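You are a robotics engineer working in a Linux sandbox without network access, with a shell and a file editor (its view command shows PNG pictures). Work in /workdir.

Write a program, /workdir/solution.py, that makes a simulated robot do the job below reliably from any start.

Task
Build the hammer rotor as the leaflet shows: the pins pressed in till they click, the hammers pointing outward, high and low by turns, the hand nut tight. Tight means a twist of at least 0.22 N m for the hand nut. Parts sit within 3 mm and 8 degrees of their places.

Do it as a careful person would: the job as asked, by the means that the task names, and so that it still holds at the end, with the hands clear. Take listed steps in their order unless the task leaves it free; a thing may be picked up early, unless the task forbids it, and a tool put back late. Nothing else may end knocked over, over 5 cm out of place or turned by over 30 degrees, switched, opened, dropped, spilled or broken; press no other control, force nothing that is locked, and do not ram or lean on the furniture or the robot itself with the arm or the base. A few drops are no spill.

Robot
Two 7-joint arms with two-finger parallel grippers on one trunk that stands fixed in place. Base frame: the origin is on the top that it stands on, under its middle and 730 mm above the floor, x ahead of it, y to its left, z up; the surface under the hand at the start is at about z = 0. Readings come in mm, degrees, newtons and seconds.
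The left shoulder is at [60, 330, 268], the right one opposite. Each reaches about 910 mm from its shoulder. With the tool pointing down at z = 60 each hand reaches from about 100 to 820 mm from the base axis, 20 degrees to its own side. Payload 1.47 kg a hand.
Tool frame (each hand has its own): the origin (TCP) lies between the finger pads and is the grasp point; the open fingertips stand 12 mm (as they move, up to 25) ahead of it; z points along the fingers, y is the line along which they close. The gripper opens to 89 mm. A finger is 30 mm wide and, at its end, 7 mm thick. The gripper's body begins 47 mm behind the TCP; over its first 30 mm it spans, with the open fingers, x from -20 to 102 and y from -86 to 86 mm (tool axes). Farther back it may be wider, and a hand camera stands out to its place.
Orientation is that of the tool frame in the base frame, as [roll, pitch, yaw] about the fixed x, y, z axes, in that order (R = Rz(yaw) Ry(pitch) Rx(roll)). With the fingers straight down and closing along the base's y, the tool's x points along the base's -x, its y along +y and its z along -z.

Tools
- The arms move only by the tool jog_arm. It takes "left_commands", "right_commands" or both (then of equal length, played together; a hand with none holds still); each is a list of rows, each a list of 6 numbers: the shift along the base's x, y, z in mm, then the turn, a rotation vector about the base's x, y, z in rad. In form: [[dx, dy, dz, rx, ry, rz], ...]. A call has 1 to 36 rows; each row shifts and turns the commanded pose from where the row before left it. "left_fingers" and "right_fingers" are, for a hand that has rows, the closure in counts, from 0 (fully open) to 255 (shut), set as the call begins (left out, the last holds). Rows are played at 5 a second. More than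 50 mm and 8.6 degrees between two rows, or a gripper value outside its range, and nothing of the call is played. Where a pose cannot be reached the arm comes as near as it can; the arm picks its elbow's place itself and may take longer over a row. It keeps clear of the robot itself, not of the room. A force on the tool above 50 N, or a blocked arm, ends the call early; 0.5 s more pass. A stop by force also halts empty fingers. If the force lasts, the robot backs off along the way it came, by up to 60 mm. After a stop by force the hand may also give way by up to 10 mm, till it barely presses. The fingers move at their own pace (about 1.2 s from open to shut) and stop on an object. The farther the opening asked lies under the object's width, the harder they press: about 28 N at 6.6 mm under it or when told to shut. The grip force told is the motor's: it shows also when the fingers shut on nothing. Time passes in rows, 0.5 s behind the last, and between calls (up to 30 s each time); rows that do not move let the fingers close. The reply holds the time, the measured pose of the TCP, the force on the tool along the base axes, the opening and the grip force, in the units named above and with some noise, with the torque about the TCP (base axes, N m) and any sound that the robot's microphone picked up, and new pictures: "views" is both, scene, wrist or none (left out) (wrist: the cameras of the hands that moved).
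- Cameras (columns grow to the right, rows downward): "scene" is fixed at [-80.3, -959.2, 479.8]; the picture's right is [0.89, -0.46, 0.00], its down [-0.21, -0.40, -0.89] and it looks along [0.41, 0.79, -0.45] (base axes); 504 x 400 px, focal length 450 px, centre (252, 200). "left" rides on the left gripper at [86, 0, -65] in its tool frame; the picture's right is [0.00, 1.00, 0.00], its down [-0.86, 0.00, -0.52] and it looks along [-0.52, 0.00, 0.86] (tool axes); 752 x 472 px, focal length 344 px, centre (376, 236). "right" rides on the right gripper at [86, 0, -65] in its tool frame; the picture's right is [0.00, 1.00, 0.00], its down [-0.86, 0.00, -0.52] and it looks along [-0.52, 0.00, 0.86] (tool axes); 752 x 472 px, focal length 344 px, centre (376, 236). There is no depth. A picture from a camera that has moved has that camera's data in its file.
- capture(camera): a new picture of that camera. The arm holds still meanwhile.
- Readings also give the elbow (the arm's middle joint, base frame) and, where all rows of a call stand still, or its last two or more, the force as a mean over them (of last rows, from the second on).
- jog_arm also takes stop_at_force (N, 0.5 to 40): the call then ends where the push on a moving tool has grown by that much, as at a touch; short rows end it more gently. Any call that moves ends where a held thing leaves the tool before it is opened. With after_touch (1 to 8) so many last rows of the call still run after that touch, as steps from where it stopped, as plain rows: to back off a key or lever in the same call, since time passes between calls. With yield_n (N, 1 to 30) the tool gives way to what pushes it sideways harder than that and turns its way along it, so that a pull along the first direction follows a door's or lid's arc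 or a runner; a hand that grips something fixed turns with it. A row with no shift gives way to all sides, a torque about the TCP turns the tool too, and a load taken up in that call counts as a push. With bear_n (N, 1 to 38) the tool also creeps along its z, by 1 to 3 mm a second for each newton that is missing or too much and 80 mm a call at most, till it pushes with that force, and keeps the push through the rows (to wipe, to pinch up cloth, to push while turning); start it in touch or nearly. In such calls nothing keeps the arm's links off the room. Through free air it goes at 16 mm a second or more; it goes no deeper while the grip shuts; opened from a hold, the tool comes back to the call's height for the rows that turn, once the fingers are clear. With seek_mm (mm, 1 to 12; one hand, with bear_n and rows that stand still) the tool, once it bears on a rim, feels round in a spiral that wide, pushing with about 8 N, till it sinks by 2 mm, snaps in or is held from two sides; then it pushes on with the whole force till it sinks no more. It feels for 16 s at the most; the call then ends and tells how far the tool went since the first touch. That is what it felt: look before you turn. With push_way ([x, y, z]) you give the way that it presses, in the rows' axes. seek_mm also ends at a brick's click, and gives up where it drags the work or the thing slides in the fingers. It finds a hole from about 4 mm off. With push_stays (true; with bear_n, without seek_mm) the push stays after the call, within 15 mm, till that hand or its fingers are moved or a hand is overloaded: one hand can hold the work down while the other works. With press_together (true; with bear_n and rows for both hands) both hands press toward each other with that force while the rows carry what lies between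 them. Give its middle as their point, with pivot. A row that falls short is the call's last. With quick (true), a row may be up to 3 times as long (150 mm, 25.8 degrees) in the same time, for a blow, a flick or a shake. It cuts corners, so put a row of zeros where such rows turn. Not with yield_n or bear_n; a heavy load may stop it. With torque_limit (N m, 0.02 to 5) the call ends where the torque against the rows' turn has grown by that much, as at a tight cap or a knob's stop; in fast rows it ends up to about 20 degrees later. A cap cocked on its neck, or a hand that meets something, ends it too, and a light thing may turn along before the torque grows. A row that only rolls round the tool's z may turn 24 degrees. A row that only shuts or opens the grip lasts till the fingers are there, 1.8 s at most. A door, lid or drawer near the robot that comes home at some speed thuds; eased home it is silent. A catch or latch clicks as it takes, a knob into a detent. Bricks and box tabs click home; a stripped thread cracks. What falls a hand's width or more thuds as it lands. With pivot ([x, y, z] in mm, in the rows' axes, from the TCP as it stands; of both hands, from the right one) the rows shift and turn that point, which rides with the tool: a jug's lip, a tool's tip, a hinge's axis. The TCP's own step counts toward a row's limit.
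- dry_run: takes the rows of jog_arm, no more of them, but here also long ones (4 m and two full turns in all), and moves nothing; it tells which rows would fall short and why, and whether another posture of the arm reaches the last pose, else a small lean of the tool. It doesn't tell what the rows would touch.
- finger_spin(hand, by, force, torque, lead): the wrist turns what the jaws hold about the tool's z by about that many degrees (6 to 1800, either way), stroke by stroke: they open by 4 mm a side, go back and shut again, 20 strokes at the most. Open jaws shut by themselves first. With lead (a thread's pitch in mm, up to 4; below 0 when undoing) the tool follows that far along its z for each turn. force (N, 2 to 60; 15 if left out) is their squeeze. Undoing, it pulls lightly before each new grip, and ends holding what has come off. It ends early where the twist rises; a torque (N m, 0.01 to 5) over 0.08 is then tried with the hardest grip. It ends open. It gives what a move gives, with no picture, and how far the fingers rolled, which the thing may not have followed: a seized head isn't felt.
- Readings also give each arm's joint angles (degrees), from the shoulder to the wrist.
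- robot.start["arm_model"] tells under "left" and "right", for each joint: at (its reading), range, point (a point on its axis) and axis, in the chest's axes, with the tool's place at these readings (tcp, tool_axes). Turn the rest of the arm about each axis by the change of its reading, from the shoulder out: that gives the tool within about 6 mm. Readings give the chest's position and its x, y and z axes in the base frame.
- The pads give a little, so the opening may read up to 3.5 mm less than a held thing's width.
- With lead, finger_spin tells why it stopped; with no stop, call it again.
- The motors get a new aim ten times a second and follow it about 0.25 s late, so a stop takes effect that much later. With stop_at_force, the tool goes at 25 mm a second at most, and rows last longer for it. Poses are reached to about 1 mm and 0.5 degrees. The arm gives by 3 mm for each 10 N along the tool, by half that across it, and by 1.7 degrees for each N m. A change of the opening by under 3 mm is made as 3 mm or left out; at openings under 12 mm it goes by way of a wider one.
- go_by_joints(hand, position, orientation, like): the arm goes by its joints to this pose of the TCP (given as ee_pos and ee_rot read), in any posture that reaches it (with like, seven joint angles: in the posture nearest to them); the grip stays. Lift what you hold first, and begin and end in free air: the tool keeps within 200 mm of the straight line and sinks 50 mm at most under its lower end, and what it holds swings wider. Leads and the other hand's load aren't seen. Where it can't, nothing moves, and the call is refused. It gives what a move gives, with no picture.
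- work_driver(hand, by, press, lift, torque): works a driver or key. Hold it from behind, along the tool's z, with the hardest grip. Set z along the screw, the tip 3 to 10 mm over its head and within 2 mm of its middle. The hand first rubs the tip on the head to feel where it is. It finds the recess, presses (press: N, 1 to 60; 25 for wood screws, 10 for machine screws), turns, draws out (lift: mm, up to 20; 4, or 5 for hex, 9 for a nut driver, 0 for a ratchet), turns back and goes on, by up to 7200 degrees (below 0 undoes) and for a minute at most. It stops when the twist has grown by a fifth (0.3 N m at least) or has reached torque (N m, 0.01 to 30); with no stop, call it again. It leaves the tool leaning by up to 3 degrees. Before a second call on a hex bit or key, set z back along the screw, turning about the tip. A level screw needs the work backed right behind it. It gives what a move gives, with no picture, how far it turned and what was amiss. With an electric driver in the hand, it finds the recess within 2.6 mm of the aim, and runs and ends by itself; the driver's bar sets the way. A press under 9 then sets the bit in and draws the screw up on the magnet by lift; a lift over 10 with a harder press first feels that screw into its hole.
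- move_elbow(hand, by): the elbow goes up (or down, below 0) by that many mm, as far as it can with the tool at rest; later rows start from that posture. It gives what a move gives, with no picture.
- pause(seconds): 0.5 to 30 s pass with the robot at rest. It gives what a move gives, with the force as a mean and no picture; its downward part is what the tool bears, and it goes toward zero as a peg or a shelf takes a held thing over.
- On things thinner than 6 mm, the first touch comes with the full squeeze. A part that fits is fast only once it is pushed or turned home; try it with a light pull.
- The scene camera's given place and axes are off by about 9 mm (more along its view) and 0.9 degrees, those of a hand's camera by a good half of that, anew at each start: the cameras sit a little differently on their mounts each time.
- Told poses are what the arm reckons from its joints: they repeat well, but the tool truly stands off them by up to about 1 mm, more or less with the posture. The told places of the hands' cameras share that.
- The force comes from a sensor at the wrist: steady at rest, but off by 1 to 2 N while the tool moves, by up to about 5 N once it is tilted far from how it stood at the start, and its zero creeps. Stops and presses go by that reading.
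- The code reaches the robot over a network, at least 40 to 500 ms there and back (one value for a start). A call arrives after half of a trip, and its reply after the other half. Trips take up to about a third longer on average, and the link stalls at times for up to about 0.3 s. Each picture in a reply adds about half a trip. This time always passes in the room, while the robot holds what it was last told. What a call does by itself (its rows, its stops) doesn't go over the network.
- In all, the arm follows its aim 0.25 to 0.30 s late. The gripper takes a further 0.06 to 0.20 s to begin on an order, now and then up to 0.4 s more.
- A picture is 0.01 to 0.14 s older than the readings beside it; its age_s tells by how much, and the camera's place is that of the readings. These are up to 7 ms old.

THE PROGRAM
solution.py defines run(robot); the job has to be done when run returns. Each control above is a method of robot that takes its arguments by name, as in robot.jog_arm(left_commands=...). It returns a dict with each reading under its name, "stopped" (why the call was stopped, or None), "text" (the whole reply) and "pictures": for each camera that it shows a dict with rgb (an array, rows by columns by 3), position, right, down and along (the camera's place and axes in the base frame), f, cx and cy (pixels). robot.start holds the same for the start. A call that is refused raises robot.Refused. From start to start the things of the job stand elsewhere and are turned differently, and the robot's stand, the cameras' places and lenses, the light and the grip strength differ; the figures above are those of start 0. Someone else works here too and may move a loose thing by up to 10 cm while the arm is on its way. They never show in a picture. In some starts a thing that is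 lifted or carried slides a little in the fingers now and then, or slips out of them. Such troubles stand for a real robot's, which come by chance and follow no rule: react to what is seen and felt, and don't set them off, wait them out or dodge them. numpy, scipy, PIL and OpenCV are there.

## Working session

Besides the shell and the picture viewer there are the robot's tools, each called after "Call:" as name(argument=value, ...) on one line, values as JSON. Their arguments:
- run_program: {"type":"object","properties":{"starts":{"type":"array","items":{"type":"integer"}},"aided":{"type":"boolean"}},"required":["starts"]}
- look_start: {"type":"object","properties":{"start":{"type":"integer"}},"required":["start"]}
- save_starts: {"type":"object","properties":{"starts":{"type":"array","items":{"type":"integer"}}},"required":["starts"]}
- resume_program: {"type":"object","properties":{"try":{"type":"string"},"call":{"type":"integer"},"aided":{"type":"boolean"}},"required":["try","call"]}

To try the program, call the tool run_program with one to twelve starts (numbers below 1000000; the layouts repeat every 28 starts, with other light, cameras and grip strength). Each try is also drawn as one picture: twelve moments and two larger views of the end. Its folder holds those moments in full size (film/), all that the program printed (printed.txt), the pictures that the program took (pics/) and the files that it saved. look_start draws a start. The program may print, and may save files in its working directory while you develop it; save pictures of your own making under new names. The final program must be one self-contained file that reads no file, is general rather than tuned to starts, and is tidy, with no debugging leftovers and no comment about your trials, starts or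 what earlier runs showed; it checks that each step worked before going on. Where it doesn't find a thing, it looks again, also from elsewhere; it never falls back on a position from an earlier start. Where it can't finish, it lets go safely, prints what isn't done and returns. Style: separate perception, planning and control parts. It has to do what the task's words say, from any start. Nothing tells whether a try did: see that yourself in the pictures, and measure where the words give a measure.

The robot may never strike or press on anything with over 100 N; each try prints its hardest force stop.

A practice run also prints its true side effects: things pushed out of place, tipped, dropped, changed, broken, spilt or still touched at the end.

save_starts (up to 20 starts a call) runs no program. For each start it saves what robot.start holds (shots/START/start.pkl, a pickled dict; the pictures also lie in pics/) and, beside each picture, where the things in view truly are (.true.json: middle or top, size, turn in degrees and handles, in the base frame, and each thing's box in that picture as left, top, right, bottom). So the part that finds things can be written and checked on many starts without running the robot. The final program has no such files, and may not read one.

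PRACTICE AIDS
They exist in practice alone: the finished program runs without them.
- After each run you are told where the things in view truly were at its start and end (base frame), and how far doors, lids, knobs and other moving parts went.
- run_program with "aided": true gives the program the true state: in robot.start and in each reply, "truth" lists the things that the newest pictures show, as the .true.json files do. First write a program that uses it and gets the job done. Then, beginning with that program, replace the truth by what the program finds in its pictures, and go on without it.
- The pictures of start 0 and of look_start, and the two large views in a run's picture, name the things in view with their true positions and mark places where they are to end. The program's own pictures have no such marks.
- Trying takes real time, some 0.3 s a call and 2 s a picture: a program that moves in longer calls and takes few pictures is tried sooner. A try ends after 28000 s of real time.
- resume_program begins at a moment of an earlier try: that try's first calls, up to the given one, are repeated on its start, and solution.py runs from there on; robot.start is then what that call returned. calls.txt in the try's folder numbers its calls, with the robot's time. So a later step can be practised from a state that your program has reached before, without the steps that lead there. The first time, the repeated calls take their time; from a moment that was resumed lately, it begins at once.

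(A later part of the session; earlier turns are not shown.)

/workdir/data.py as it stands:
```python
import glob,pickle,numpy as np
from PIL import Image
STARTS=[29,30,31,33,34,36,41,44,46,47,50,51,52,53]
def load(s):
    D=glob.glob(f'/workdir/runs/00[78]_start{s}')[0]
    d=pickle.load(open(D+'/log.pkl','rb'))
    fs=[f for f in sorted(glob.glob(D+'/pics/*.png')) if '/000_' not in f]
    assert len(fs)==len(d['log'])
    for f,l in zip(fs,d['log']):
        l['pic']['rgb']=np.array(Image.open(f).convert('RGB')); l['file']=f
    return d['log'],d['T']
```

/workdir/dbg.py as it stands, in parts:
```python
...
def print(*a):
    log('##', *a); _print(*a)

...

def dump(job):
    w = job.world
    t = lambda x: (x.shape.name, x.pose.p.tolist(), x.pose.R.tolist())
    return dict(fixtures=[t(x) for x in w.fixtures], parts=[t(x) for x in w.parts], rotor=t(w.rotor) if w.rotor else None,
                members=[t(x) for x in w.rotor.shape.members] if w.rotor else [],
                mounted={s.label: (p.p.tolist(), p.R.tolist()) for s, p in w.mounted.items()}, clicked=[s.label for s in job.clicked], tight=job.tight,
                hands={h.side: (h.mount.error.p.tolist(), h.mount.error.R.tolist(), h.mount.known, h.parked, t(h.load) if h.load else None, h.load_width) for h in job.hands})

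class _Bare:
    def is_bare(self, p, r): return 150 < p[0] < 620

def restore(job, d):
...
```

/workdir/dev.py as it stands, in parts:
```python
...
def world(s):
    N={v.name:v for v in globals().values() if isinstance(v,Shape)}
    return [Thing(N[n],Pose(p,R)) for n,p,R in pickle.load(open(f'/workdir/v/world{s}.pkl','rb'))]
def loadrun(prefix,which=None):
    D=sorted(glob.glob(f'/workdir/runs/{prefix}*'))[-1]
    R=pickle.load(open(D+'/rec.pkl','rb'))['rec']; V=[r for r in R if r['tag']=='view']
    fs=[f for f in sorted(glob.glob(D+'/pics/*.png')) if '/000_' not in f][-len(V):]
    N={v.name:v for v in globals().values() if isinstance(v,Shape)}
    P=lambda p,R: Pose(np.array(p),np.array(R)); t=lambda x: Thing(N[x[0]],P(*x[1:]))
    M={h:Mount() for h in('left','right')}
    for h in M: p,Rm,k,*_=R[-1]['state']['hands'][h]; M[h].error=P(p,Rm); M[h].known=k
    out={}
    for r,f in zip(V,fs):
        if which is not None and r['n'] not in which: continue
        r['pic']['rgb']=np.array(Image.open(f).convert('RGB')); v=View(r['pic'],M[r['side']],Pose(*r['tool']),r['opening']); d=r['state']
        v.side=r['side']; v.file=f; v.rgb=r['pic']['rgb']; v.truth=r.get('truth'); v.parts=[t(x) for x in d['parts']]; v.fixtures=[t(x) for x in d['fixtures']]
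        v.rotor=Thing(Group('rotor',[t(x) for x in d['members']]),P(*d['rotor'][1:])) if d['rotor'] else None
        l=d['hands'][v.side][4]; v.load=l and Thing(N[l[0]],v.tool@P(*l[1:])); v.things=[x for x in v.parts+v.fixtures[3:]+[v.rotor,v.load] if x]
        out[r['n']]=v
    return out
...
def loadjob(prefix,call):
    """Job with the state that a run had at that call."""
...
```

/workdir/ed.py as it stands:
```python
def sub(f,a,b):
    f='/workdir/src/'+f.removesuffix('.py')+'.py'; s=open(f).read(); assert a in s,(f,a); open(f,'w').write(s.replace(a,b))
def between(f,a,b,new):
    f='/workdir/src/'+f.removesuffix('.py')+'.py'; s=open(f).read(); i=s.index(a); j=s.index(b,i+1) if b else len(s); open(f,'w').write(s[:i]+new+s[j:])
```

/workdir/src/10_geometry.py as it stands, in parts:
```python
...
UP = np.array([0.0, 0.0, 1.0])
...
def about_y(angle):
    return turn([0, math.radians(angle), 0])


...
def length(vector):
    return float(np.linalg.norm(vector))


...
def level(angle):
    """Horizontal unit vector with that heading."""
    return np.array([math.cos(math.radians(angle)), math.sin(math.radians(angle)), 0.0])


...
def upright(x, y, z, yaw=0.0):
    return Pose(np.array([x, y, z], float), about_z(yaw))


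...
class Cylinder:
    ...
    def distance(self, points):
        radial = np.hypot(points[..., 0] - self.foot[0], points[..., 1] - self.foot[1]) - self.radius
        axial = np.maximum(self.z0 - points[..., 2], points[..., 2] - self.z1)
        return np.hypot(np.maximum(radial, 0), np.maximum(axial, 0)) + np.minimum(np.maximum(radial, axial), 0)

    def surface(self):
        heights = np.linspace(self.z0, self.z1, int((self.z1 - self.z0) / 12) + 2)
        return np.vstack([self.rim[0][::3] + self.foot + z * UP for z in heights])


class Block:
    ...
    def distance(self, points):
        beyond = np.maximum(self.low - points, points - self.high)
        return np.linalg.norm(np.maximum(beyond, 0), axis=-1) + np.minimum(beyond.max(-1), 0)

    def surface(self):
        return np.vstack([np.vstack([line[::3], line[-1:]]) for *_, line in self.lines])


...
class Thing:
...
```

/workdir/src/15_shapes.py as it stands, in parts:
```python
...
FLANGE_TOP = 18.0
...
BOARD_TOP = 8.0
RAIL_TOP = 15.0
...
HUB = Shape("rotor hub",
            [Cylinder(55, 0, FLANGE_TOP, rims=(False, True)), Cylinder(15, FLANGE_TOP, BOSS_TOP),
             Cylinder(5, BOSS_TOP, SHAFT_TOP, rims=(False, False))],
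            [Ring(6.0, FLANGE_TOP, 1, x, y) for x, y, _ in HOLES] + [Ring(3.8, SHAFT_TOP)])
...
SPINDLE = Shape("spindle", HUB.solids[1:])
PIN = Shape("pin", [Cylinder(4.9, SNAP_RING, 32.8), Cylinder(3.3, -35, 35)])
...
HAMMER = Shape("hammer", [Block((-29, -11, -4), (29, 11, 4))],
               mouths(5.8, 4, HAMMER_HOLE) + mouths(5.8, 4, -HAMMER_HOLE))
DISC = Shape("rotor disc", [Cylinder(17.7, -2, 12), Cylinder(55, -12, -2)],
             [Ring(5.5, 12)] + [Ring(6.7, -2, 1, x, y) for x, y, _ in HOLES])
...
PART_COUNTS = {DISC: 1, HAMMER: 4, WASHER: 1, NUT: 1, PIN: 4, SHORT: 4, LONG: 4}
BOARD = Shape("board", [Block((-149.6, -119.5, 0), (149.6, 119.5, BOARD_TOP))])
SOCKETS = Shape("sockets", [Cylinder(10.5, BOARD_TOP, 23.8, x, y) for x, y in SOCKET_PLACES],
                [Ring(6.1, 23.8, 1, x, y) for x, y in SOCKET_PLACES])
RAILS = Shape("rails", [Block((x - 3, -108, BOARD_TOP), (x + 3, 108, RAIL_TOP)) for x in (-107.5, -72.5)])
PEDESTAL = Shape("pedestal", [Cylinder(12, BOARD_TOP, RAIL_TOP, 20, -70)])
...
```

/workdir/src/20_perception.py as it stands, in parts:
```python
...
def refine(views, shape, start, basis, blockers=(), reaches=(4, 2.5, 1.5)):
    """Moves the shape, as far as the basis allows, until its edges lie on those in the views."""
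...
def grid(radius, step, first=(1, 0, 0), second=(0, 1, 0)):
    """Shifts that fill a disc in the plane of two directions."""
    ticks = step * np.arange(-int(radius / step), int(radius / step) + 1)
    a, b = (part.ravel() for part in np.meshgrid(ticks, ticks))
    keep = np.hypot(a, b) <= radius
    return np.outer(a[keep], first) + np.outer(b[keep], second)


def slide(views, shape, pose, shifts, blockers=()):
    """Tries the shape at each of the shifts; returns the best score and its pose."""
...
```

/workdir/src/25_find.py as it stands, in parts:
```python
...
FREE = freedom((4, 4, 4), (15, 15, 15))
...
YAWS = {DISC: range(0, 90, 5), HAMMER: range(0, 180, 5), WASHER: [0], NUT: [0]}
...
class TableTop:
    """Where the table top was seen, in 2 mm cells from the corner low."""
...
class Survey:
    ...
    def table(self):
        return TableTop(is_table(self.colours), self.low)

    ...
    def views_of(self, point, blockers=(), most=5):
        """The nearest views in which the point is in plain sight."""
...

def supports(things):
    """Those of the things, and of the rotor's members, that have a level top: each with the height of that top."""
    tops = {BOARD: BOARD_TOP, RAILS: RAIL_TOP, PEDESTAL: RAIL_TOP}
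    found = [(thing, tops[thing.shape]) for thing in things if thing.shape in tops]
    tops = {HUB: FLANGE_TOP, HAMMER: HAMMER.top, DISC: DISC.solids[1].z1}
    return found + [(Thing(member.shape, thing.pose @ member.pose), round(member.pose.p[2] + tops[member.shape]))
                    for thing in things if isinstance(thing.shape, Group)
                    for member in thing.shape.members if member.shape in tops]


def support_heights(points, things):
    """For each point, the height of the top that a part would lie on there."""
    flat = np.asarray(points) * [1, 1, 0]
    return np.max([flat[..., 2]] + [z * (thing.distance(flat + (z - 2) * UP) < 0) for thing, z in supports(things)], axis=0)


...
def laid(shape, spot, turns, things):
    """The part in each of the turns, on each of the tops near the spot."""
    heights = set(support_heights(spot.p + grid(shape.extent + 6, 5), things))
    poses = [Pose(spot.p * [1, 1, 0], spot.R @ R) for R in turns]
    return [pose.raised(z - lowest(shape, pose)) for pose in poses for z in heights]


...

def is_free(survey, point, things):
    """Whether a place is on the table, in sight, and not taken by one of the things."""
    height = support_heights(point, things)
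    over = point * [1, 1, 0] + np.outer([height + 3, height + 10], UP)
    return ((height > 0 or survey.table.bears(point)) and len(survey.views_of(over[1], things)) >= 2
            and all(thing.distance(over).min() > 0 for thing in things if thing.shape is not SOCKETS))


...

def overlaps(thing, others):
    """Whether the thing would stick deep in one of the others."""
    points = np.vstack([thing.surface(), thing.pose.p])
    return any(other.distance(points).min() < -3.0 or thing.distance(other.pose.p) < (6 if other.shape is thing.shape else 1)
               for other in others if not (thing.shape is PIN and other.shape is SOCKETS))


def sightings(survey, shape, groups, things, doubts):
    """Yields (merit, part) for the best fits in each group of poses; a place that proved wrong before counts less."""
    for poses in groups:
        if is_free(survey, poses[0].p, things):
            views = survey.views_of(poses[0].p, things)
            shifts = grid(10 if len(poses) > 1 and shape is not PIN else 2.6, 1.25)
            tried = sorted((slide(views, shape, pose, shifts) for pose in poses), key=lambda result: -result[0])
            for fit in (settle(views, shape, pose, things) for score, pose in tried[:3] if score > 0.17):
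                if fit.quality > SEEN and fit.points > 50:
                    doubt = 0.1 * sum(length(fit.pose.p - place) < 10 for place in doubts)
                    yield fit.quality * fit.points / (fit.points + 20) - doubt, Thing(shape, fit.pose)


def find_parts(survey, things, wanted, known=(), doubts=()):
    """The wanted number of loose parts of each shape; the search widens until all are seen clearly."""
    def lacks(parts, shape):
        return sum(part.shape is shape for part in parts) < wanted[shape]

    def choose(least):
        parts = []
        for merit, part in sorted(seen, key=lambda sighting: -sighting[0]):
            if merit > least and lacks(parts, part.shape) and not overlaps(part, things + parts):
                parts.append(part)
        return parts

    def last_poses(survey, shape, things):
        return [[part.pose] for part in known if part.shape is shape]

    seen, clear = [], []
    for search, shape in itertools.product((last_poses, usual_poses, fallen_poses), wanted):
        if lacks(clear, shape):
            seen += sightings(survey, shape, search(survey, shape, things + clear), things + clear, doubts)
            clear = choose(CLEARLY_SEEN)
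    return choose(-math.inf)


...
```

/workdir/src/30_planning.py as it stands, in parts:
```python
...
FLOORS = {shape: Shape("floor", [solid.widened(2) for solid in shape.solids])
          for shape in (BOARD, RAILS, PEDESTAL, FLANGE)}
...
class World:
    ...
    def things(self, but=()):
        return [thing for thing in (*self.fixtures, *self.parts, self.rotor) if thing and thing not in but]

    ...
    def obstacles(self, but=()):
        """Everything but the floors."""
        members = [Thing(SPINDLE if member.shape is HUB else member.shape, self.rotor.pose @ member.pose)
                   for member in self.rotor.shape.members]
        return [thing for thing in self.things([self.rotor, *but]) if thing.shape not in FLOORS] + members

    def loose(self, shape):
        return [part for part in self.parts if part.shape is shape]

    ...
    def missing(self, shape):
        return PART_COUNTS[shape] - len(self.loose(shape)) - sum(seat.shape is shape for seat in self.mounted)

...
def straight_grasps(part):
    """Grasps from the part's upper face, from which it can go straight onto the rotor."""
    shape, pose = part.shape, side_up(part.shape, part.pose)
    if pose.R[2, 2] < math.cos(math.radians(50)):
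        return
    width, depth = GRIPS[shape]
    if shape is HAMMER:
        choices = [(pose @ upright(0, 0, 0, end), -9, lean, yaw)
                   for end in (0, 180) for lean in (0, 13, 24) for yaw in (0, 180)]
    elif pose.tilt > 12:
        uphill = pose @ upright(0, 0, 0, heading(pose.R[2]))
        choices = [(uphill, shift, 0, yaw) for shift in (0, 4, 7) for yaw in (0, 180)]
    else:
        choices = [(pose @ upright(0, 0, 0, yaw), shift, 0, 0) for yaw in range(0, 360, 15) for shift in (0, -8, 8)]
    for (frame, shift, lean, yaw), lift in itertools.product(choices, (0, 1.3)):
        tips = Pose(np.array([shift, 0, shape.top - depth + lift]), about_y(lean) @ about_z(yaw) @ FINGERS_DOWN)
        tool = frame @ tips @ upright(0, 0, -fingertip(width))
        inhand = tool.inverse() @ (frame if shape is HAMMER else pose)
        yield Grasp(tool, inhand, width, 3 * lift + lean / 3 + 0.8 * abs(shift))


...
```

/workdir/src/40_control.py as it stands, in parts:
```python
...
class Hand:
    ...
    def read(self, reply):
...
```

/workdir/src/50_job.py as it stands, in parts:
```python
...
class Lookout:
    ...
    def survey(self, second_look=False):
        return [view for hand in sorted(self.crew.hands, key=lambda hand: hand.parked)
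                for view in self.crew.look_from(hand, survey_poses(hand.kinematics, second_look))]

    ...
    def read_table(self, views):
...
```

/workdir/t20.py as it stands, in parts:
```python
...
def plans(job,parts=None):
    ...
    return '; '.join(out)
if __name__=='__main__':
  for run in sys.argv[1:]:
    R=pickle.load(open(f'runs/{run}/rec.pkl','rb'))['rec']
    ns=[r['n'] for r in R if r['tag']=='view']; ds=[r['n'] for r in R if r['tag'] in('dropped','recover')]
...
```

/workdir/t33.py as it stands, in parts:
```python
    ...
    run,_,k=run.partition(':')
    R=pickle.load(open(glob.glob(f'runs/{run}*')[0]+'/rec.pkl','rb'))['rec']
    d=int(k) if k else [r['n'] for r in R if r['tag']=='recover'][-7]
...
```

View /workdir/v/a.png

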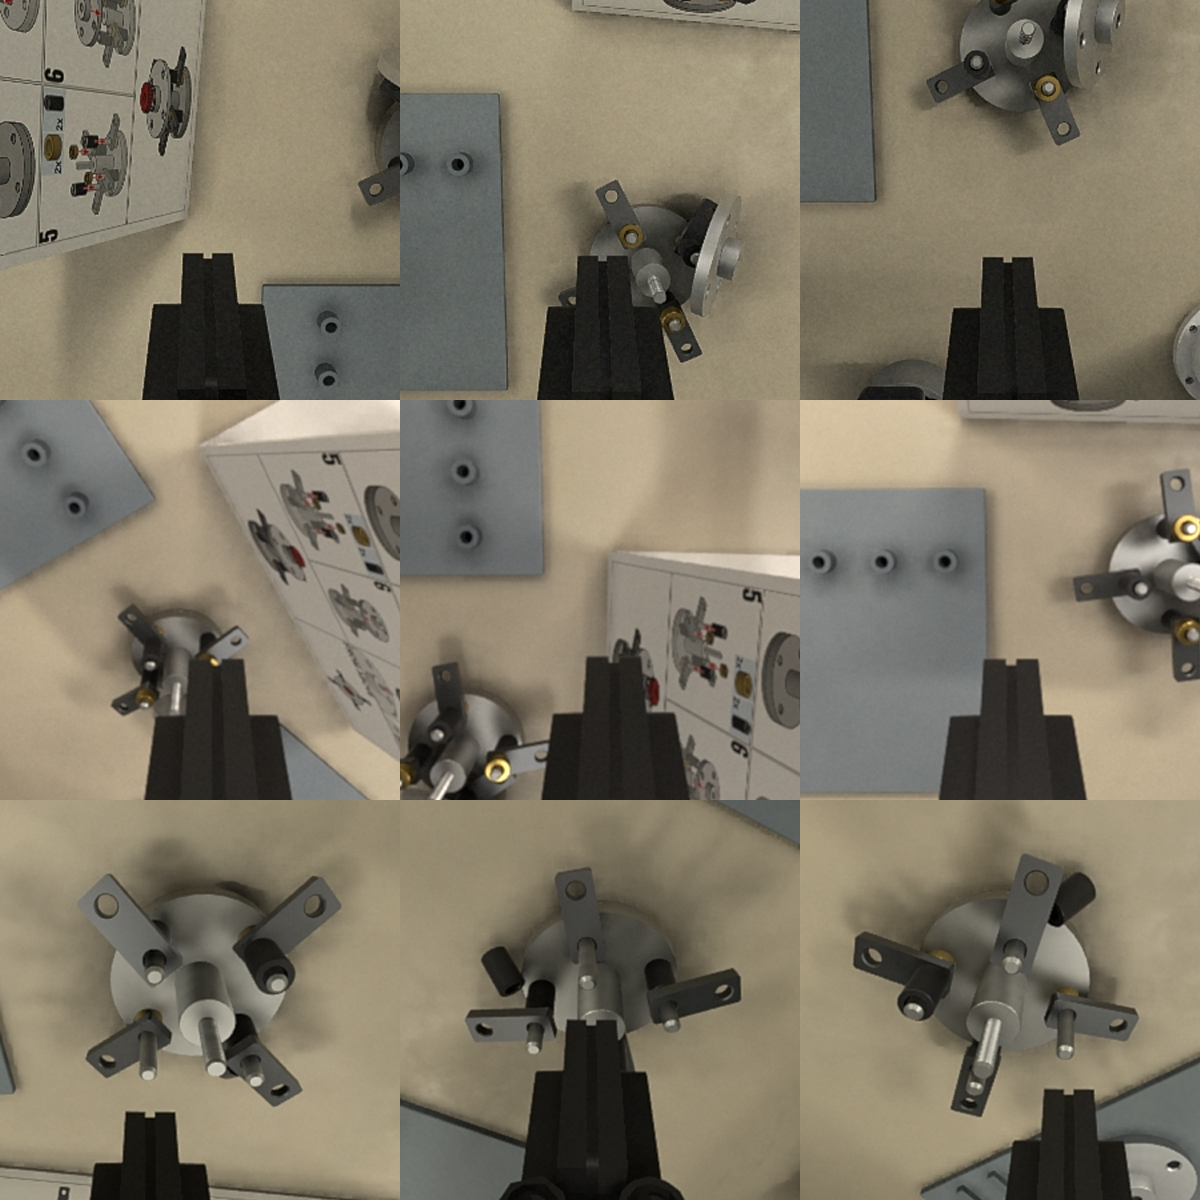

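```bash
cd /workdir && python3 - <<'E'
from ed import *
# overlap with mounted parts
between('25_find','def overlaps(','def sightings','''def overlaps(thing, others):
    """Whether the thing would stick deep in one of the others, or is one of them seen again."""
    points = np.vstack([thing.surface(), thing.pose.p])
    twins = [other for other in others + members(others) if other.shape is thing.shape]
    return (any(thing.distance(twin.pose.p) < 6 for twin in twins)
            or any(other.distance(points).min() < -3.0 or thing.distance(other.pose.p) < 1
                   for other in others if not (thing.shape is PIN and other.shape is SOCKETS)))


''')
between('25_find','def supports(','def support_heights','''def members(things):
    """The hub and the parts on it, in the base frame, if the rotor is among the things."""
    return [Thing(member.shape, thing.pose @ member.pose)
            for thing in things if isinstance(thing.shape, Group) for member in thing.shape.members]


def supports(things):
    """Those of the things, and of the rotor's members, that have a level top: each with the height of that top."""
    tops = {BOARD: BOARD_TOP, RAILS: RAIL_TOP, PEDESTAL: RAIL_TOP}
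    found = [(thing, tops[thing.shape]) for thing in things if thing.shape in tops]
    tops = {HUB: FLANGE_TOP, HAMMER: HAMMER.top, DISC: DISC.solids[1].z1}
    return found + [(part, round(part.pose.p[2] + tops[part.shape])) for part in members(things) if part.shape in tops]


''')
between('30_planning','''        members = [Thing(SPINDLE''','''    def loose''','''        above_flange = [Thing(SPINDLE, part.pose) if part.shape is HUB else part for part in members([self.rotor])]
        return [thing for thing in self.things([self.rotor, *but]) if thing.shape not in FLOORS] + above_flange

''')
sub('25_find','''def is_free(survey, point, things):''','''def propped_poses(survey, shape, things):
    """Like usual_poses, for the disc when it stands on its rim and leans on the rotor."""
    for hub in (part.pose.p for part in members(things) if part.shape is HUB and shape is DISC):
        views, turns = survey.views_of(hub + 40 * UP, things, most=3), [about_y(tilt) for tilt in range(22, 80, 7)]
        spots = [upright(*(hub + radius * level(bearing)), bearing) for bearing in range(0, 360, 9) for radius in (70, 115)]
        tried = [slide(views, DISC, pose, grid(32, 2)) for spot in spots for pose in laid(DISC, spot, turns, [])]
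        for _, pose in sorted(tried, key=lambda result: -result[0])[:6]:
            pose = refine(views, DISC, pose, FREE, reaches=(8, 5, 3)).pose
            yield [pose @ upright(0, 0, 0, yaw) for yaw in YAWS[DISC]]


def is_free(survey, point, things):''')
sub('25_find','(last_poses, usual_poses, fallen_poses)','(last_poses, usual_poses, fallen_poses, propped_poses)')
sub('30_planning','''    if pose.R[2, 2] < math.cos(math.radians(50)):''','''    if pose.R[2, 2] < math.cos(math.radians(75 if shape is DISC else 50)):''')
E
cat > t34.py <<'E'
from t20 import *
src=open('dbg.py').read(); exec(src[src.index('def dump'):src.index('class _Bare')])
import dev,os
def jobat(run,d,count=19,fresh=False):
    job=loadjob(run,d); f=f'v/job_{run}_{d}.pkl'
    for h in job.hands: h.load=None
    if os.path.exists(f) and not fresh:
        st,bare,low=pickle.load(open(f,'rb')); dev.restore(job,st); job.world.table=TableTop(bare,low); return job
    R=pickle.load(open(glob.glob(f'runs/{run}*')[0]+'/rec.pkl','rb'))['rec']
    V=list(loadrun(run,[r['n'] for r in R if r['tag']=='view' and r['n']>d][:count]).values())
    t=time.time(); job.lookout.read_table(V); print('t %.0f'%(time.time()-t))
    T={(t['name'],tuple(t['centre'])):t for v in V for t in v.truth or []}
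    for p in job.world.parts:
        c=[t for t in T.values() if t['name'].endswith(p.shape.name)]
        if c:
            t=min(c,key=lambda t:length(np.array(t['centre'])-p.pose.p)); e=np.array(t['centre'])-p.pose.p
            if length(e)>3 or p.pose.tilt>5: print(p.shape.name,p.pose.p,'T%d'%p.pose.tilt,e,t.get('tilt'))
    print('missing',{s.name:job.world.missing(s) for s in PART_COUNTS if job.world.missing(s)})
    pickle.dump((dump(job),job.world.table.bare,job.world.table.low),open(f,'wb')); job.V=V; return job
if __name__=='__main__':
    for a in sys.argv[1:]:
        run,d=a.split(':'); job=jobat(run,int(d),fresh=True); print(run,plans(job,[p for p in job.world.parts if p.pose.tilt>5 or length(p.pose.p-job.world.rotor.pose.p)<150]))
E
for s in 196 220 200 199 218; do echo $s $(./lg 025_start$s | grep "mark.*recover" | awk '{print $3}'); done; ./lg 025_start220 | grep "dropped rotor";  ./lg 025_start200 | grep "dropped rotor"
```

```text
196 304 373 508 600 692 784 877 969 1061
220 222 414 485 608 721 833 945 1057 1169 1281
200 253 409 510 622 734 846 958 1070 1182
199 197 340 489 549 610 671 739 800 872
218 150 258 324 385 446 507 568
## dropped rotor disc 9 12 [ 361. -147.  158.] rotor [ 356. -109.    0.]
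## dropped rotor disc 6 9 [ 427. -125.  158.] rotor [437. -87.   0.]
```

```bash
cd /workdir && (python3 t34.py 025_start196:304 025_start220:608 > v/o1.txt 2>&1 & python3 t34.py 025_start200:510 025_start199:489 025_start218:258 > v/o2.txt 2>&1; wait); cat v/o1.txt v/o2.txt
```

```text
t 94
missing {'rotor disc': 1, 'hammer': 3, 'washer': 1, 'hand nut': 1, 'short spacer': 2, 'long spacer': 2}
025_start196 
t 80
missing {'rotor disc': 1, 'washer': 1, 'hand nut': 1}
025_start220 
t 86
missing {'rotor disc': 1, 'washer': 1, 'hand nut': 1}
025_start200 
t 40
long spacer [420.28 -58.81  17.09] T43 [-0.28 -0.19  0.91] 138
short spacer [208.66 324.58   9.74] T39 [ 0.34 -0.58  0.26] 37
missing {}
025_start199 long  [420, -59, 17] T43 None 4s; short [209, 325, 10] T39 Rl29 1s
t 63
long spacer [309.03 398.95   9.69] T90 [-1.03 -0.95  0.31] 90
pin [556.37 -58.41   4.9 ] T90 [ 0.63 -0.59  0.1 ] 90
rotor disc [ 381.35 -236.68   18.92] T7 [-0.35 -1.32  0.08] 7
short spacer [203.4  154.62   9.75] T90 [-0.4  -1.62  0.25] 90
missing {}
025_start218 long  [309, 399, 10] T90 Rr35 5s; pin [556, -58, 5] T90 None 10s; short [203, 155, 10] T90 Rr4 6s
```

```bash
cd /workdir && for s in 196 220 200 199; do python3 - <<E
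import pickle,glob
R=pickle.load(open('runs/025_start$s/rec.pkl','rb'))['rec']; V=[r for r in R if r['tag']=='view']; fs=sorted(glob.glob('runs/025_start$s/pics/*.png'))
print(len(V),len(fs),[f[-14:] for f in fs[:6]+fs[-3:]],[ (r['n'],r['side']) for r in V[:3]+V[-2:]])
E
done; df -h /workdir | tail -1
```

```text
289 292 ['s/000_left.png', '/000_right.png', '/000_scene.png', '/009_right.png', '/012_right.png', '/016_right.png', 's/993_left.png', 's/996_left.png', 's/999_left.png'] [(7, 'right'), (10, 'right'), (13, 'right'), (1144, 'right'), (1150, 'right')]
371 374 ['s/000_left.png', '/000_right.png', '/000_scene.png', '/009_right.png', '/013_right.png', '/016_right.png', '/991_right.png', '/994_right.png', '/997_right.png'] [(7, 'right'), (10, 'right'), (13, 'right'), (1389, 'right'), (1393, 'right')]
348 351 ['s/000_left.png', '/000_right.png', '/000_scene.png', '/009_right.png', '/012_right.png', '/016_right.png', 's/986_left.png', 's/991_left.png', 's/995_left.png'] [(7, 'right'), (10, 'right'), (13, 'right'), (1290, 'right'), (1294, 'right')]
248 251 ['s/000_left.png', '/000_right.png', '/000_scene.png', '/009_right.png', '/012_right.png', '/016_right.png', '/987_right.png', '/990_right.png', '/993_right.png'] [(7, 'right'), (10, 'right'), (13, 'right'), (930, 'right'), (933, 'right')]
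/dev/vda        252G  5.5G   76G   7% /
```

```bash
cd /workdir && sed -i "s|sorted(glob.glob(D+'/pics/\*.png'))|sorted(glob.glob(D+'/pics/*.png'),key=lambda f:int(f.split('/')[-1].split('_')[0]))|" dev.py && grep -c "key=lambda f" dev.py; (python3 t34.py 025_start196:304 025_start220:608 > v/o1.txt 2>&1 & python3 t34.py 025_start200:510 > v/o2.txt 2>&1; wait); cat v/o1.txt v/o2.txt
```

```text
1
t 50
hammer [ 304.93 -519.52   19.  ] T0 [-18.93  19.52   0.  ] 0
missing {}
025_start196 hamme [305, -520, 19] T0 Rr35 9s
t 71
rotor disc [ 372.26 -172.71   54.57] T63 [-0.26 -0.29  0.43] 64
missing {}
025_start220 rotor [372, -173, 55] T63 Rr4 1s
t 72
rotor disc [ 428.46 -150.22   55.1 ] T65 [-0.46  0.22 -0.1 ] 66
missing {}
025_start200 rotor [428, -150, 55] T65 Rr10 1s
```

```bash
cd /workdir && wc -l src/* && cat mk.py
```

```text
    16 src/00_head.py
   294 src/10_geometry.py
    84 src/15_shapes.py
   253 src/20_perception.py
   498 src/25_find.py
   578 src/30_planning.py
   279 src/40_control.py
   376 src/50_job.py
  2378 total
"""mk.py final | mk.py exp.py [run_folder call]  -> solution.py"""
import sys,glob,pickle
s=''.join(open(f).read() for f in sorted(glob.glob('/workdir/src/*.py')))
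if sys.argv[1]!='final':
    st=arm=None; off=0
    if len(sys.argv)>2:
        R=pickle.load(open(glob.glob(f'/workdir/runs/{sys.argv[2]}*')[0]+'/rec.pkl','rb')); off=int(sys.argv[3])
        r=[r for r in R['rec'] if r['n']<=off][-1]; st=r['state']; print('state',r['n'],r['tag']); arm=R['start']['arm_model']
        s=s.replace('robot.start["arm_model"]','ARM_MODEL')
    s+=open('/workdir/dbg.py').read()+'\nSTATE = %r\nARM_MODEL = %r\nOFFSET = %d\n'%(st,arm,off)+open(sys.argv[1]).read()
open('/workdir/solution.py','w').write(s); compile(s,'s','exec')
```

```bash
cd /workdir && cat src/00_head* src/10_geometry* src/15_shapes*
```

```text
"""Builds the hammer rotor of the leaflet with two arms.

Order of work: pins, lower spacers, hammers, upper spacers, disc, washer, hand nut.
The file has five parts: geometry, perception, planning, control and the job itself.
Lengths are in mm, forces in N and angles in degrees, rotation vectors in rad.
"""
import itertools
import math
from contextlib import suppress
from dataclasses import dataclass, replace
from functools import cache, cached_property

import cv2
import numpy as np
from scipy.spatial.transform import Rotation

# ======================================================================================
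# Geometry: frames, solids and the shapes of the things
# ======================================================================================

UP = np.array([0.0, 0.0, 1.0])
FINGERS_DOWN = np.diag([-1.0, 1.0, -1.0])


def turn(rotvec):
    """Rotation matrix of a rotation vector."""
    return cv2.Rodrigues(np.asarray(rotvec, float).reshape(3, 1))[0]


def rotvec_of(matrix):
    return Rotation.from_matrix(matrix).as_rotvec()


def about_x(angle):
    return turn([math.radians(angle), 0, 0])


def about_y(angle):
    return turn([0, math.radians(angle), 0])


def about_z(angle):
    return turn([0, 0, math.radians(angle)])


def length(vector):
    return float(np.linalg.norm(vector))


def unit(vector):
    return np.asarray(vector, float) / max(length(vector), 1e-12)


def heading(vector):
    return math.degrees(math.atan2(vector[1], vector[0]))


def level(angle):
    """Horizontal unit vector with that heading."""
    return np.array([math.cos(math.radians(angle)), math.sin(math.radians(angle)), 0.0])


def wrap(angle, period=360.0):
    return (angle + period / 2) % period - period / 2


def swing(a, b):
    """Rotation vector of the shortest turn from direction a to direction b."""
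    axis = np.cross(a, b)
    return unit(axis) * math.atan2(length(axis), a @ b)


@dataclass(frozen=True, eq=False)
class Pose:
    p: np.ndarray
    R: np.ndarray

    def __matmul__(self, other):
        return Pose(self.p + self.R @ other.p, self.R @ other.R)

    def inverse(self):
        return Pose(-self.R.T @ self.p, self.R.T)

    def out(self, points):
        """From this frame to its parent."""
        return np.asarray(points, float) @ self.R.T + self.p

    def into(self, points):
        """From the parent to this frame."""
        return (np.asarray(points, float) - self.p) @ self.R

    def shifted(self, shift):
        return Pose(self.p + shift, self.R)

    def raised(self, dz):
        return self.shifted(dz * UP)

    def at_height(self, z):
        return self.raised(z - self.p[2])

    def twisted(self, twist):
        """Shifted by twist[:3] and turned about its own origin by twist[3:]."""
        return Pose(self.p + twist[:3], turn(twist[3:]) @ self.R)

    @property
    def yaw(self):
        return heading(self.R[:, 0])

    @property
    def tilt(self):
        return math.degrees(math.acos(min(1.0, abs(self.R[2, 2]))))


def upright(x, y, z, yaw=0.0):
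    return Pose(np.array([x, y, z], float), about_z(yaw))


def circle(radius, count):
    """Points of a level circle about the origin, with their outward normals and tangents."""
    angle = (np.arange(count) + 0.5) * 2 * np.pi / count
    normal = np.stack([np.cos(angle), np.sin(angle), np.zeros(count)], 1)
    return radius * normal, normal, np.cross(UP, normal)


def slab_span(start, step, low, high):
    """Range of t in which start + t * step lies between low and high."""
    step = np.where(np.abs(step) < 1e-9, 1e-9, step)
    a, b = (low - start) / step, (high - start) / step
    return np.minimum(a, b), np.maximum(a, b)


class Cylinder:
    """Solid cylinder along z; rims tells whether its lower and upper rim show (None: no edge shows)."""

    def __init__(self, radius, z0, z1, x=0.0, y=0.0, rims=(True, True)):
        self.radius, self.z0, self.z1, self.rims = radius, z0, z1, rims
        self.foot = np.array([x, y, 0.0])
        self.rim = circle(radius, int(12 + 1.6 * radius))
        self.heights = np.linspace(z0, z1, int((z1 - z0) / 2.5) + 2)[1:-1, None] * UP

    def widened(self, margin):
        return Cylinder(self.radius + margin, self.z0, self.z1, *self.foot[:2])

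    def edges(self, eye):
        """Yields (points, tangents) of the edges that face the eye."""
        if self.rims is None:
            return
        points, normal, tangent = self.rim
        offset = eye - self.foot
        facing = normal @ offset > self.radius
        for shown, z, cap in zip(self.rims, (self.z0, self.z1), (eye[2] < self.z0, eye[2] > self.z1)):
            if shown:
                keep = facing | cap
                yield points[keep] + self.foot + z * UP, tangent[keep]
        distance = math.hypot(offset[0], offset[1])
        if distance > 1.5 * self.radius:
            spread = math.degrees(math.acos(self.radius / distance))
            for side in (-spread, spread):
                line = self.foot + self.radius * level(heading(offset) + side) + self.heights
                yield line, np.broadcast_to(UP, line.shape)

    def hides(self, points, eye, slack=0.5):
        start, step = points - self.foot, eye - points
        a = step[:, 0] ** 2 + step[:, 1] ** 2 + 1e-9
        b = start[:, 0] * step[:, 0] + start[:, 1] * step[:, 1]
        c = start[:, 0] ** 2 + start[:, 1] ** 2 - (self.radius - slack) ** 2
        root = np.sqrt(np.maximum(b * b - a * c, 0))
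        enter, leave = slab_span(start[:, 2], step[:, 2], self.z0 + slack, self.z1 - slack)
        return np.maximum(np.maximum(enter, (-b - root) / a), 0) < np.minimum(np.minimum(leave, (root - b) / a), 1)

    def distance(self, points):
        radial = np.hypot(points[..., 0] - self.foot[0], points[..., 1] - self.foot[1]) - self.radius
        axial = np.maximum(self.z0 - points[..., 2], points[..., 2] - self.z1)
        return np.hypot(np.maximum(radial, 0), np.maximum(axial, 0)) + np.minimum(np.maximum(radial, axial), 0)

    def surface(self):
        heights = np.linspace(self.z0, self.z1, int((self.z1 - self.z0) / 12) + 2)
        return np.vstack([self.rim[0][::3] + self.foot + z * UP for z in heights])


class Block:
    """Solid box between two corners."""

    def __init__(self, low, high):
        self.low, self.high = np.array(low, float), np.array(high, float)
        self.lines = []
        for along in range(3):
            across = [k for k in range(3) if k != along]
            count = min(int((self.high[along] - self.low[along]) / 2.5), 60)
            for sides in itertools.product((0, 1), repeat=2):
                line = np.zeros((count + 2, 3))
                line[:, along] = np.linspace(self.low[along], self.high[along], count + 2)
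                for k, side in zip(across, sides):
                    line[:, k] = self.high[k] if side else self.low[k]
                self.lines.append((along, across, sides, line))

    def widened(self, margin):
        return Block(self.low - [margin, margin, 0], self.high + [margin, margin, 0])

    def edges(self, eye):
        """Yields the level edges that face the eye; upright ones are short and rounded."""
        seen = (eye < self.low, eye > self.high)
        for along, across, sides, line in self.lines:
            if along != 2 and any(seen[side][k] for k, side in zip(across, sides)):
                yield line[1:-1], np.broadcast_to(np.eye(3)[along], line[1:-1].shape)

    def hides(self, points, eye, slack=0.5):
        enter, leave = slab_span(points, eye - points, self.low + slack, self.high - slack)
        return np.maximum(enter.max(1), 0) < np.minimum(leave.min(1), 1)

    def distance(self, points):
        beyond = np.maximum(self.low - points, points - self.high)
        return np.linalg.norm(np.maximum(beyond, 0), axis=-1) + np.minimum(beyond.max(-1), 0)

    def surface(self):
        return np.vstack([np.vstack([line[::3], line[-1:]]) for *_, line in self.lines])


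class Ring:
    """Circular edge in a face that looks up (facing 1) or down (-1), such as the mouth of a bore."""

    def __init__(self, radius, z, facing=1, x=0.0, y=0.0):
        self.radius, self.facing = radius, facing
        self.centre = np.array([x, y, z], float)
        points, _, self.tangent = circle(radius, int(12 + 1.6 * radius))
        self.points = points + self.centre

    def edges(self, eye):
        if unit(eye - self.centre)[2] * self.facing > 0.2:
            yield self.points, self.tangent


class Shape:
    """Solids and rings of one kind of thing, in its own frame."""

    def __init__(self, name, solids, rings=()):
        self.name, self.solids, self.rings = name, list(solids), list(rings)
        self.surface = np.vstack([solid.surface() for solid in self.solids])
        self.bottom, self.top = self.surface[:, 2].min(), self.surface[:, 2].max()
        self.extent = np.linalg.norm(self.surface, axis=1).max()

    def hides(self, points, eye):
        return np.any([solid.hides(points, eye) for solid in self.solids], axis=0)

    def edges(self, eye):
        pieces = [piece for item in self.solids + self.rings for piece in item.edges(eye)]
        if not pieces:
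            return np.zeros((0, 3)), np.zeros((0, 3))
        points, tangents = (np.vstack(column) for column in zip(*pieces))
        keep = ~self.hides(points, eye) if len(self.solids) > 1 else slice(None)
        return points[keep], tangents[keep]

    def distance(self, points):
        return np.min([solid.distance(points) for solid in self.solids], axis=0)


@dataclass(eq=False)
class Thing:
    shape: Shape
    pose: Pose

    def distance(self, points):
        return self.shape.distance(self.pose.into(points))

    def surface(self):
        return self.pose.out(self.shape.surface)

    def hides(self, points, eye):
        return self.shape.hides(self.pose.into(points), self.pose.into(eye))


class Group:
    """Things that keep their places to each other; serves as one shape."""

    def __init__(self, name, members):
        self.name, self.members = name, list(members)
        self.surface = np.vstack([member.surface() for member in self.members])
        self.extent = np.linalg.norm(self.surface, axis=1).max()

    def hides(self, points, eye):
        return np.any([member.hides(points, eye) for member in self.members], axis=0)

    def edges(self, eye):
        points, tangents = [], []
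        for member in self.members:
            local, tangent = member.shape.edges(member.pose.into(eye))
            points.append(member.pose.out(local))
            tangents.append(tangent @ member.pose.R.T)
        points, tangents = np.vstack(points), np.vstack(tangents)
        keep = ~self.hides(points, eye)
        return points[keep], tangents[keep]

    def distance(self, points):
        return np.min([member.distance(points) for member in self.members], axis=0)


def gap(thing, others, far=20.0):
    """Least distance between a thing and the others, up to far."""
    points, least = thing.surface(), far
    middle = (points.min(0) + points.max(0)) / 2
    radius = np.linalg.norm(points - middle, axis=1).max()
    for other in others:
        reach = other.shape.extent + far
        if length(other.pose.p - middle) > reach + radius or thing.distance(other.pose.p) > reach:
            continue
        near = points[np.linalg.norm(points - other.pose.p, axis=1) < reach]
        least = min(least, thing.distance(other.surface()).min(), other.distance(near).min(initial=far))
    return least


def mouths(radius, half_height, x=0.0):
    return [Ring(radius, side * half_height, side, x) for side in (1, -1)]


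PIN_CIRCLE = 42.0
FLANGE_TOP = 18.0
BOSS_TOP = 67.0
SHAFT_TOP = 106.6
BOARD_TOP = 8.0
RAIL_TOP = 15.0
HAMMER_HOLE = 18.0
SNAP_RING = -29.3
HOLES = [PIN_CIRCLE * level(90 * k) for k in range(4)]
SOCKET_PLACES = [(84.0, y) for y in (-84.0, -28.0, 28.0, 84.0)]

# The hub and the boards have their origin on the table, the loose parts in their middle.
HUB = Shape("rotor hub",
            [Cylinder(55, 0, FLANGE_TOP, rims=(False, True)), Cylinder(15, FLANGE_TOP, BOSS_TOP),
             Cylinder(5, BOSS_TOP, SHAFT_TOP, rims=(False, False))],
            [Ring(6.0, FLANGE_TOP, 1, x, y) for x, y, _ in HOLES] + [Ring(3.8, SHAFT_TOP)])
FLANGE = Shape("flange", HUB.solids[:1])
SPINDLE = Shape("spindle", HUB.solids[1:])
PIN = Shape("pin", [Cylinder(4.9, SNAP_RING, 32.8), Cylinder(3.3, -35, 35)])
LONG = Shape("long spacer", [Cylinder(9.75, -14.6, 14.6), Cylinder(9, -15, 15, rims=None)], mouths(5.4, 14.6))
SHORT = Shape("short spacer", [Cylinder(9.75, -4.6, 4.6), Cylinder(9, -5, 5, rims=None)], mouths(5.4, 4.6))
HAMMER = Shape("hammer", [Block((-29, -11, -4), (29, 11, 4))],
               mouths(5.8, 4, HAMMER_HOLE) + mouths(5.8, 4, -HAMMER_HOLE))
DISC = Shape("rotor disc", [Cylinder(17.7, -2, 12), Cylinder(55, -12, -2)],
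             [Ring(5.5, 12)] + [Ring(6.7, -2, 1, x, y) for x, y, _ in HOLES])
WASHER = Shape("washer", [Cylinder(16.8, -2, 2)], mouths(5.6, 2))
NUT = Shape("hand nut", [Cylinder(19.9, -3, 8), Cylinder(9.3, -8, -3)], mouths(5.1, 8))
PART_COUNTS = {DISC: 1, HAMMER: 4, WASHER: 1, NUT: 1, PIN: 4, SHORT: 4, LONG: 4}

BOARD = Shape("board", [Block((-149.6, -119.5, 0), (149.6, 119.5, BOARD_TOP))])
SOCKETS = Shape("sockets", [Cylinder(10.5, BOARD_TOP, 23.8, x, y) for x, y in SOCKET_PLACES],
                [Ring(6.1, 23.8, 1, x, y) for x, y in SOCKET_PLACES])
RAILS = Shape("rails", [Block((x - 3, -108, BOARD_TOP), (x + 3, 108, RAIL_TOP)) for x in (-107.5, -72.5)])
PEDESTAL = Shape("pedestal", [Cylinder(12, BOARD_TOP, RAIL_TOP, 20, -70)])

# The leaflet's x runs up its face from the middle of its foot; the stand lies behind that face.
LEAFLET_WIDTH, LEAFLET_SLOPE = 414.0, 61.0
SHEET = Shape("sheet", [Block((0, -LEAFLET_WIDTH / 2, -1), (308, LEAFLET_WIDTH / 2, 0))])
LEAFLET = Shape("leaflet", [Block((0, -LEAFLET_WIDTH / 2, -180), (310, LEAFLET_WIDTH / 2, 0))])

ARM_FOOT = Shape("arm foot", [Cylinder(65, 0, 16), Cylinder(50, 16, 170), Cylinder(72, 170, 330)])
TRUNK = Shape("trunk", [Cylinder(58, 0, 130), Cylinder(35, 130, 600, x=-20)])
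HAND_CAMERA = np.array([86.0, 0.0, -65.0])
PAD_HALF_WIDTH = 15.5
WIDEST = 89.0


def swung(hammer, angle, sag=0.0):
    """Pose of a hammer once it has swung about its pin, and sagged over the rim of its spacer."""
    return (hammer @ upright(-HAMMER_HOLE, 0, 0, angle) @ Pose(np.array([8.0, 0, -4]), about_y(sag))
            @ upright(HAMMER_HOLE - 8, 0, 4))


def fingertip(opening):
    """How far the fingertips stand ahead of the TCP at that opening."""
    return float(np.interp(opening, [0, 8, 19, 33, 47, 68, 89], [24.6, 25.0, 25.2, 24.7, 23.3, 19.4, 12.6]))


def finger_shape(opening, margin=0.0):
    tip, inner = fingertip(opening), opening / 2
    solids = []
    for side in (1, -1):
        for half_width, thickness, back, front in ((PAD_HALF_WIDTH, 7, tip - 60, tip), (11, 15, tip - 75, tip - 8)):
            y0, y1 = sorted((side * inner, side * (inner + thickness)))
            solids.append(Block(np.array([-half_width, y0, back]) - margin, np.array([half_width, y1, front]) + margin))
    return Shape("fingers", solids)


@cache
def gripper_shape(opening):
    """Fingers, knuckles, body, camera and its bracket, in the tool frame."""
    knuckle, root, inner = 54 + 0.4 * opening, fingertip(opening) - 40, opening / 2
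    links = [Block((-16, min(side * near, side * far), back), (16, max(side * near, side * far), front))
             for near, far, back, front in ((inner, inner + 22, root - 14, root), (min(inner, 10), knuckle, -90, root - 14))
             for side in (1, -1)]
    return Shape("gripper", finger_shape(opening).solids + links + [
        Block((-29, -56, -80), (29, 56, -47)), Block((-39, -56, -200), (39, 56, -80)),
        Block((68, -17, -95), (110, 17, -52)), Block((29, -7, -130), (85, 7, -80))])
```

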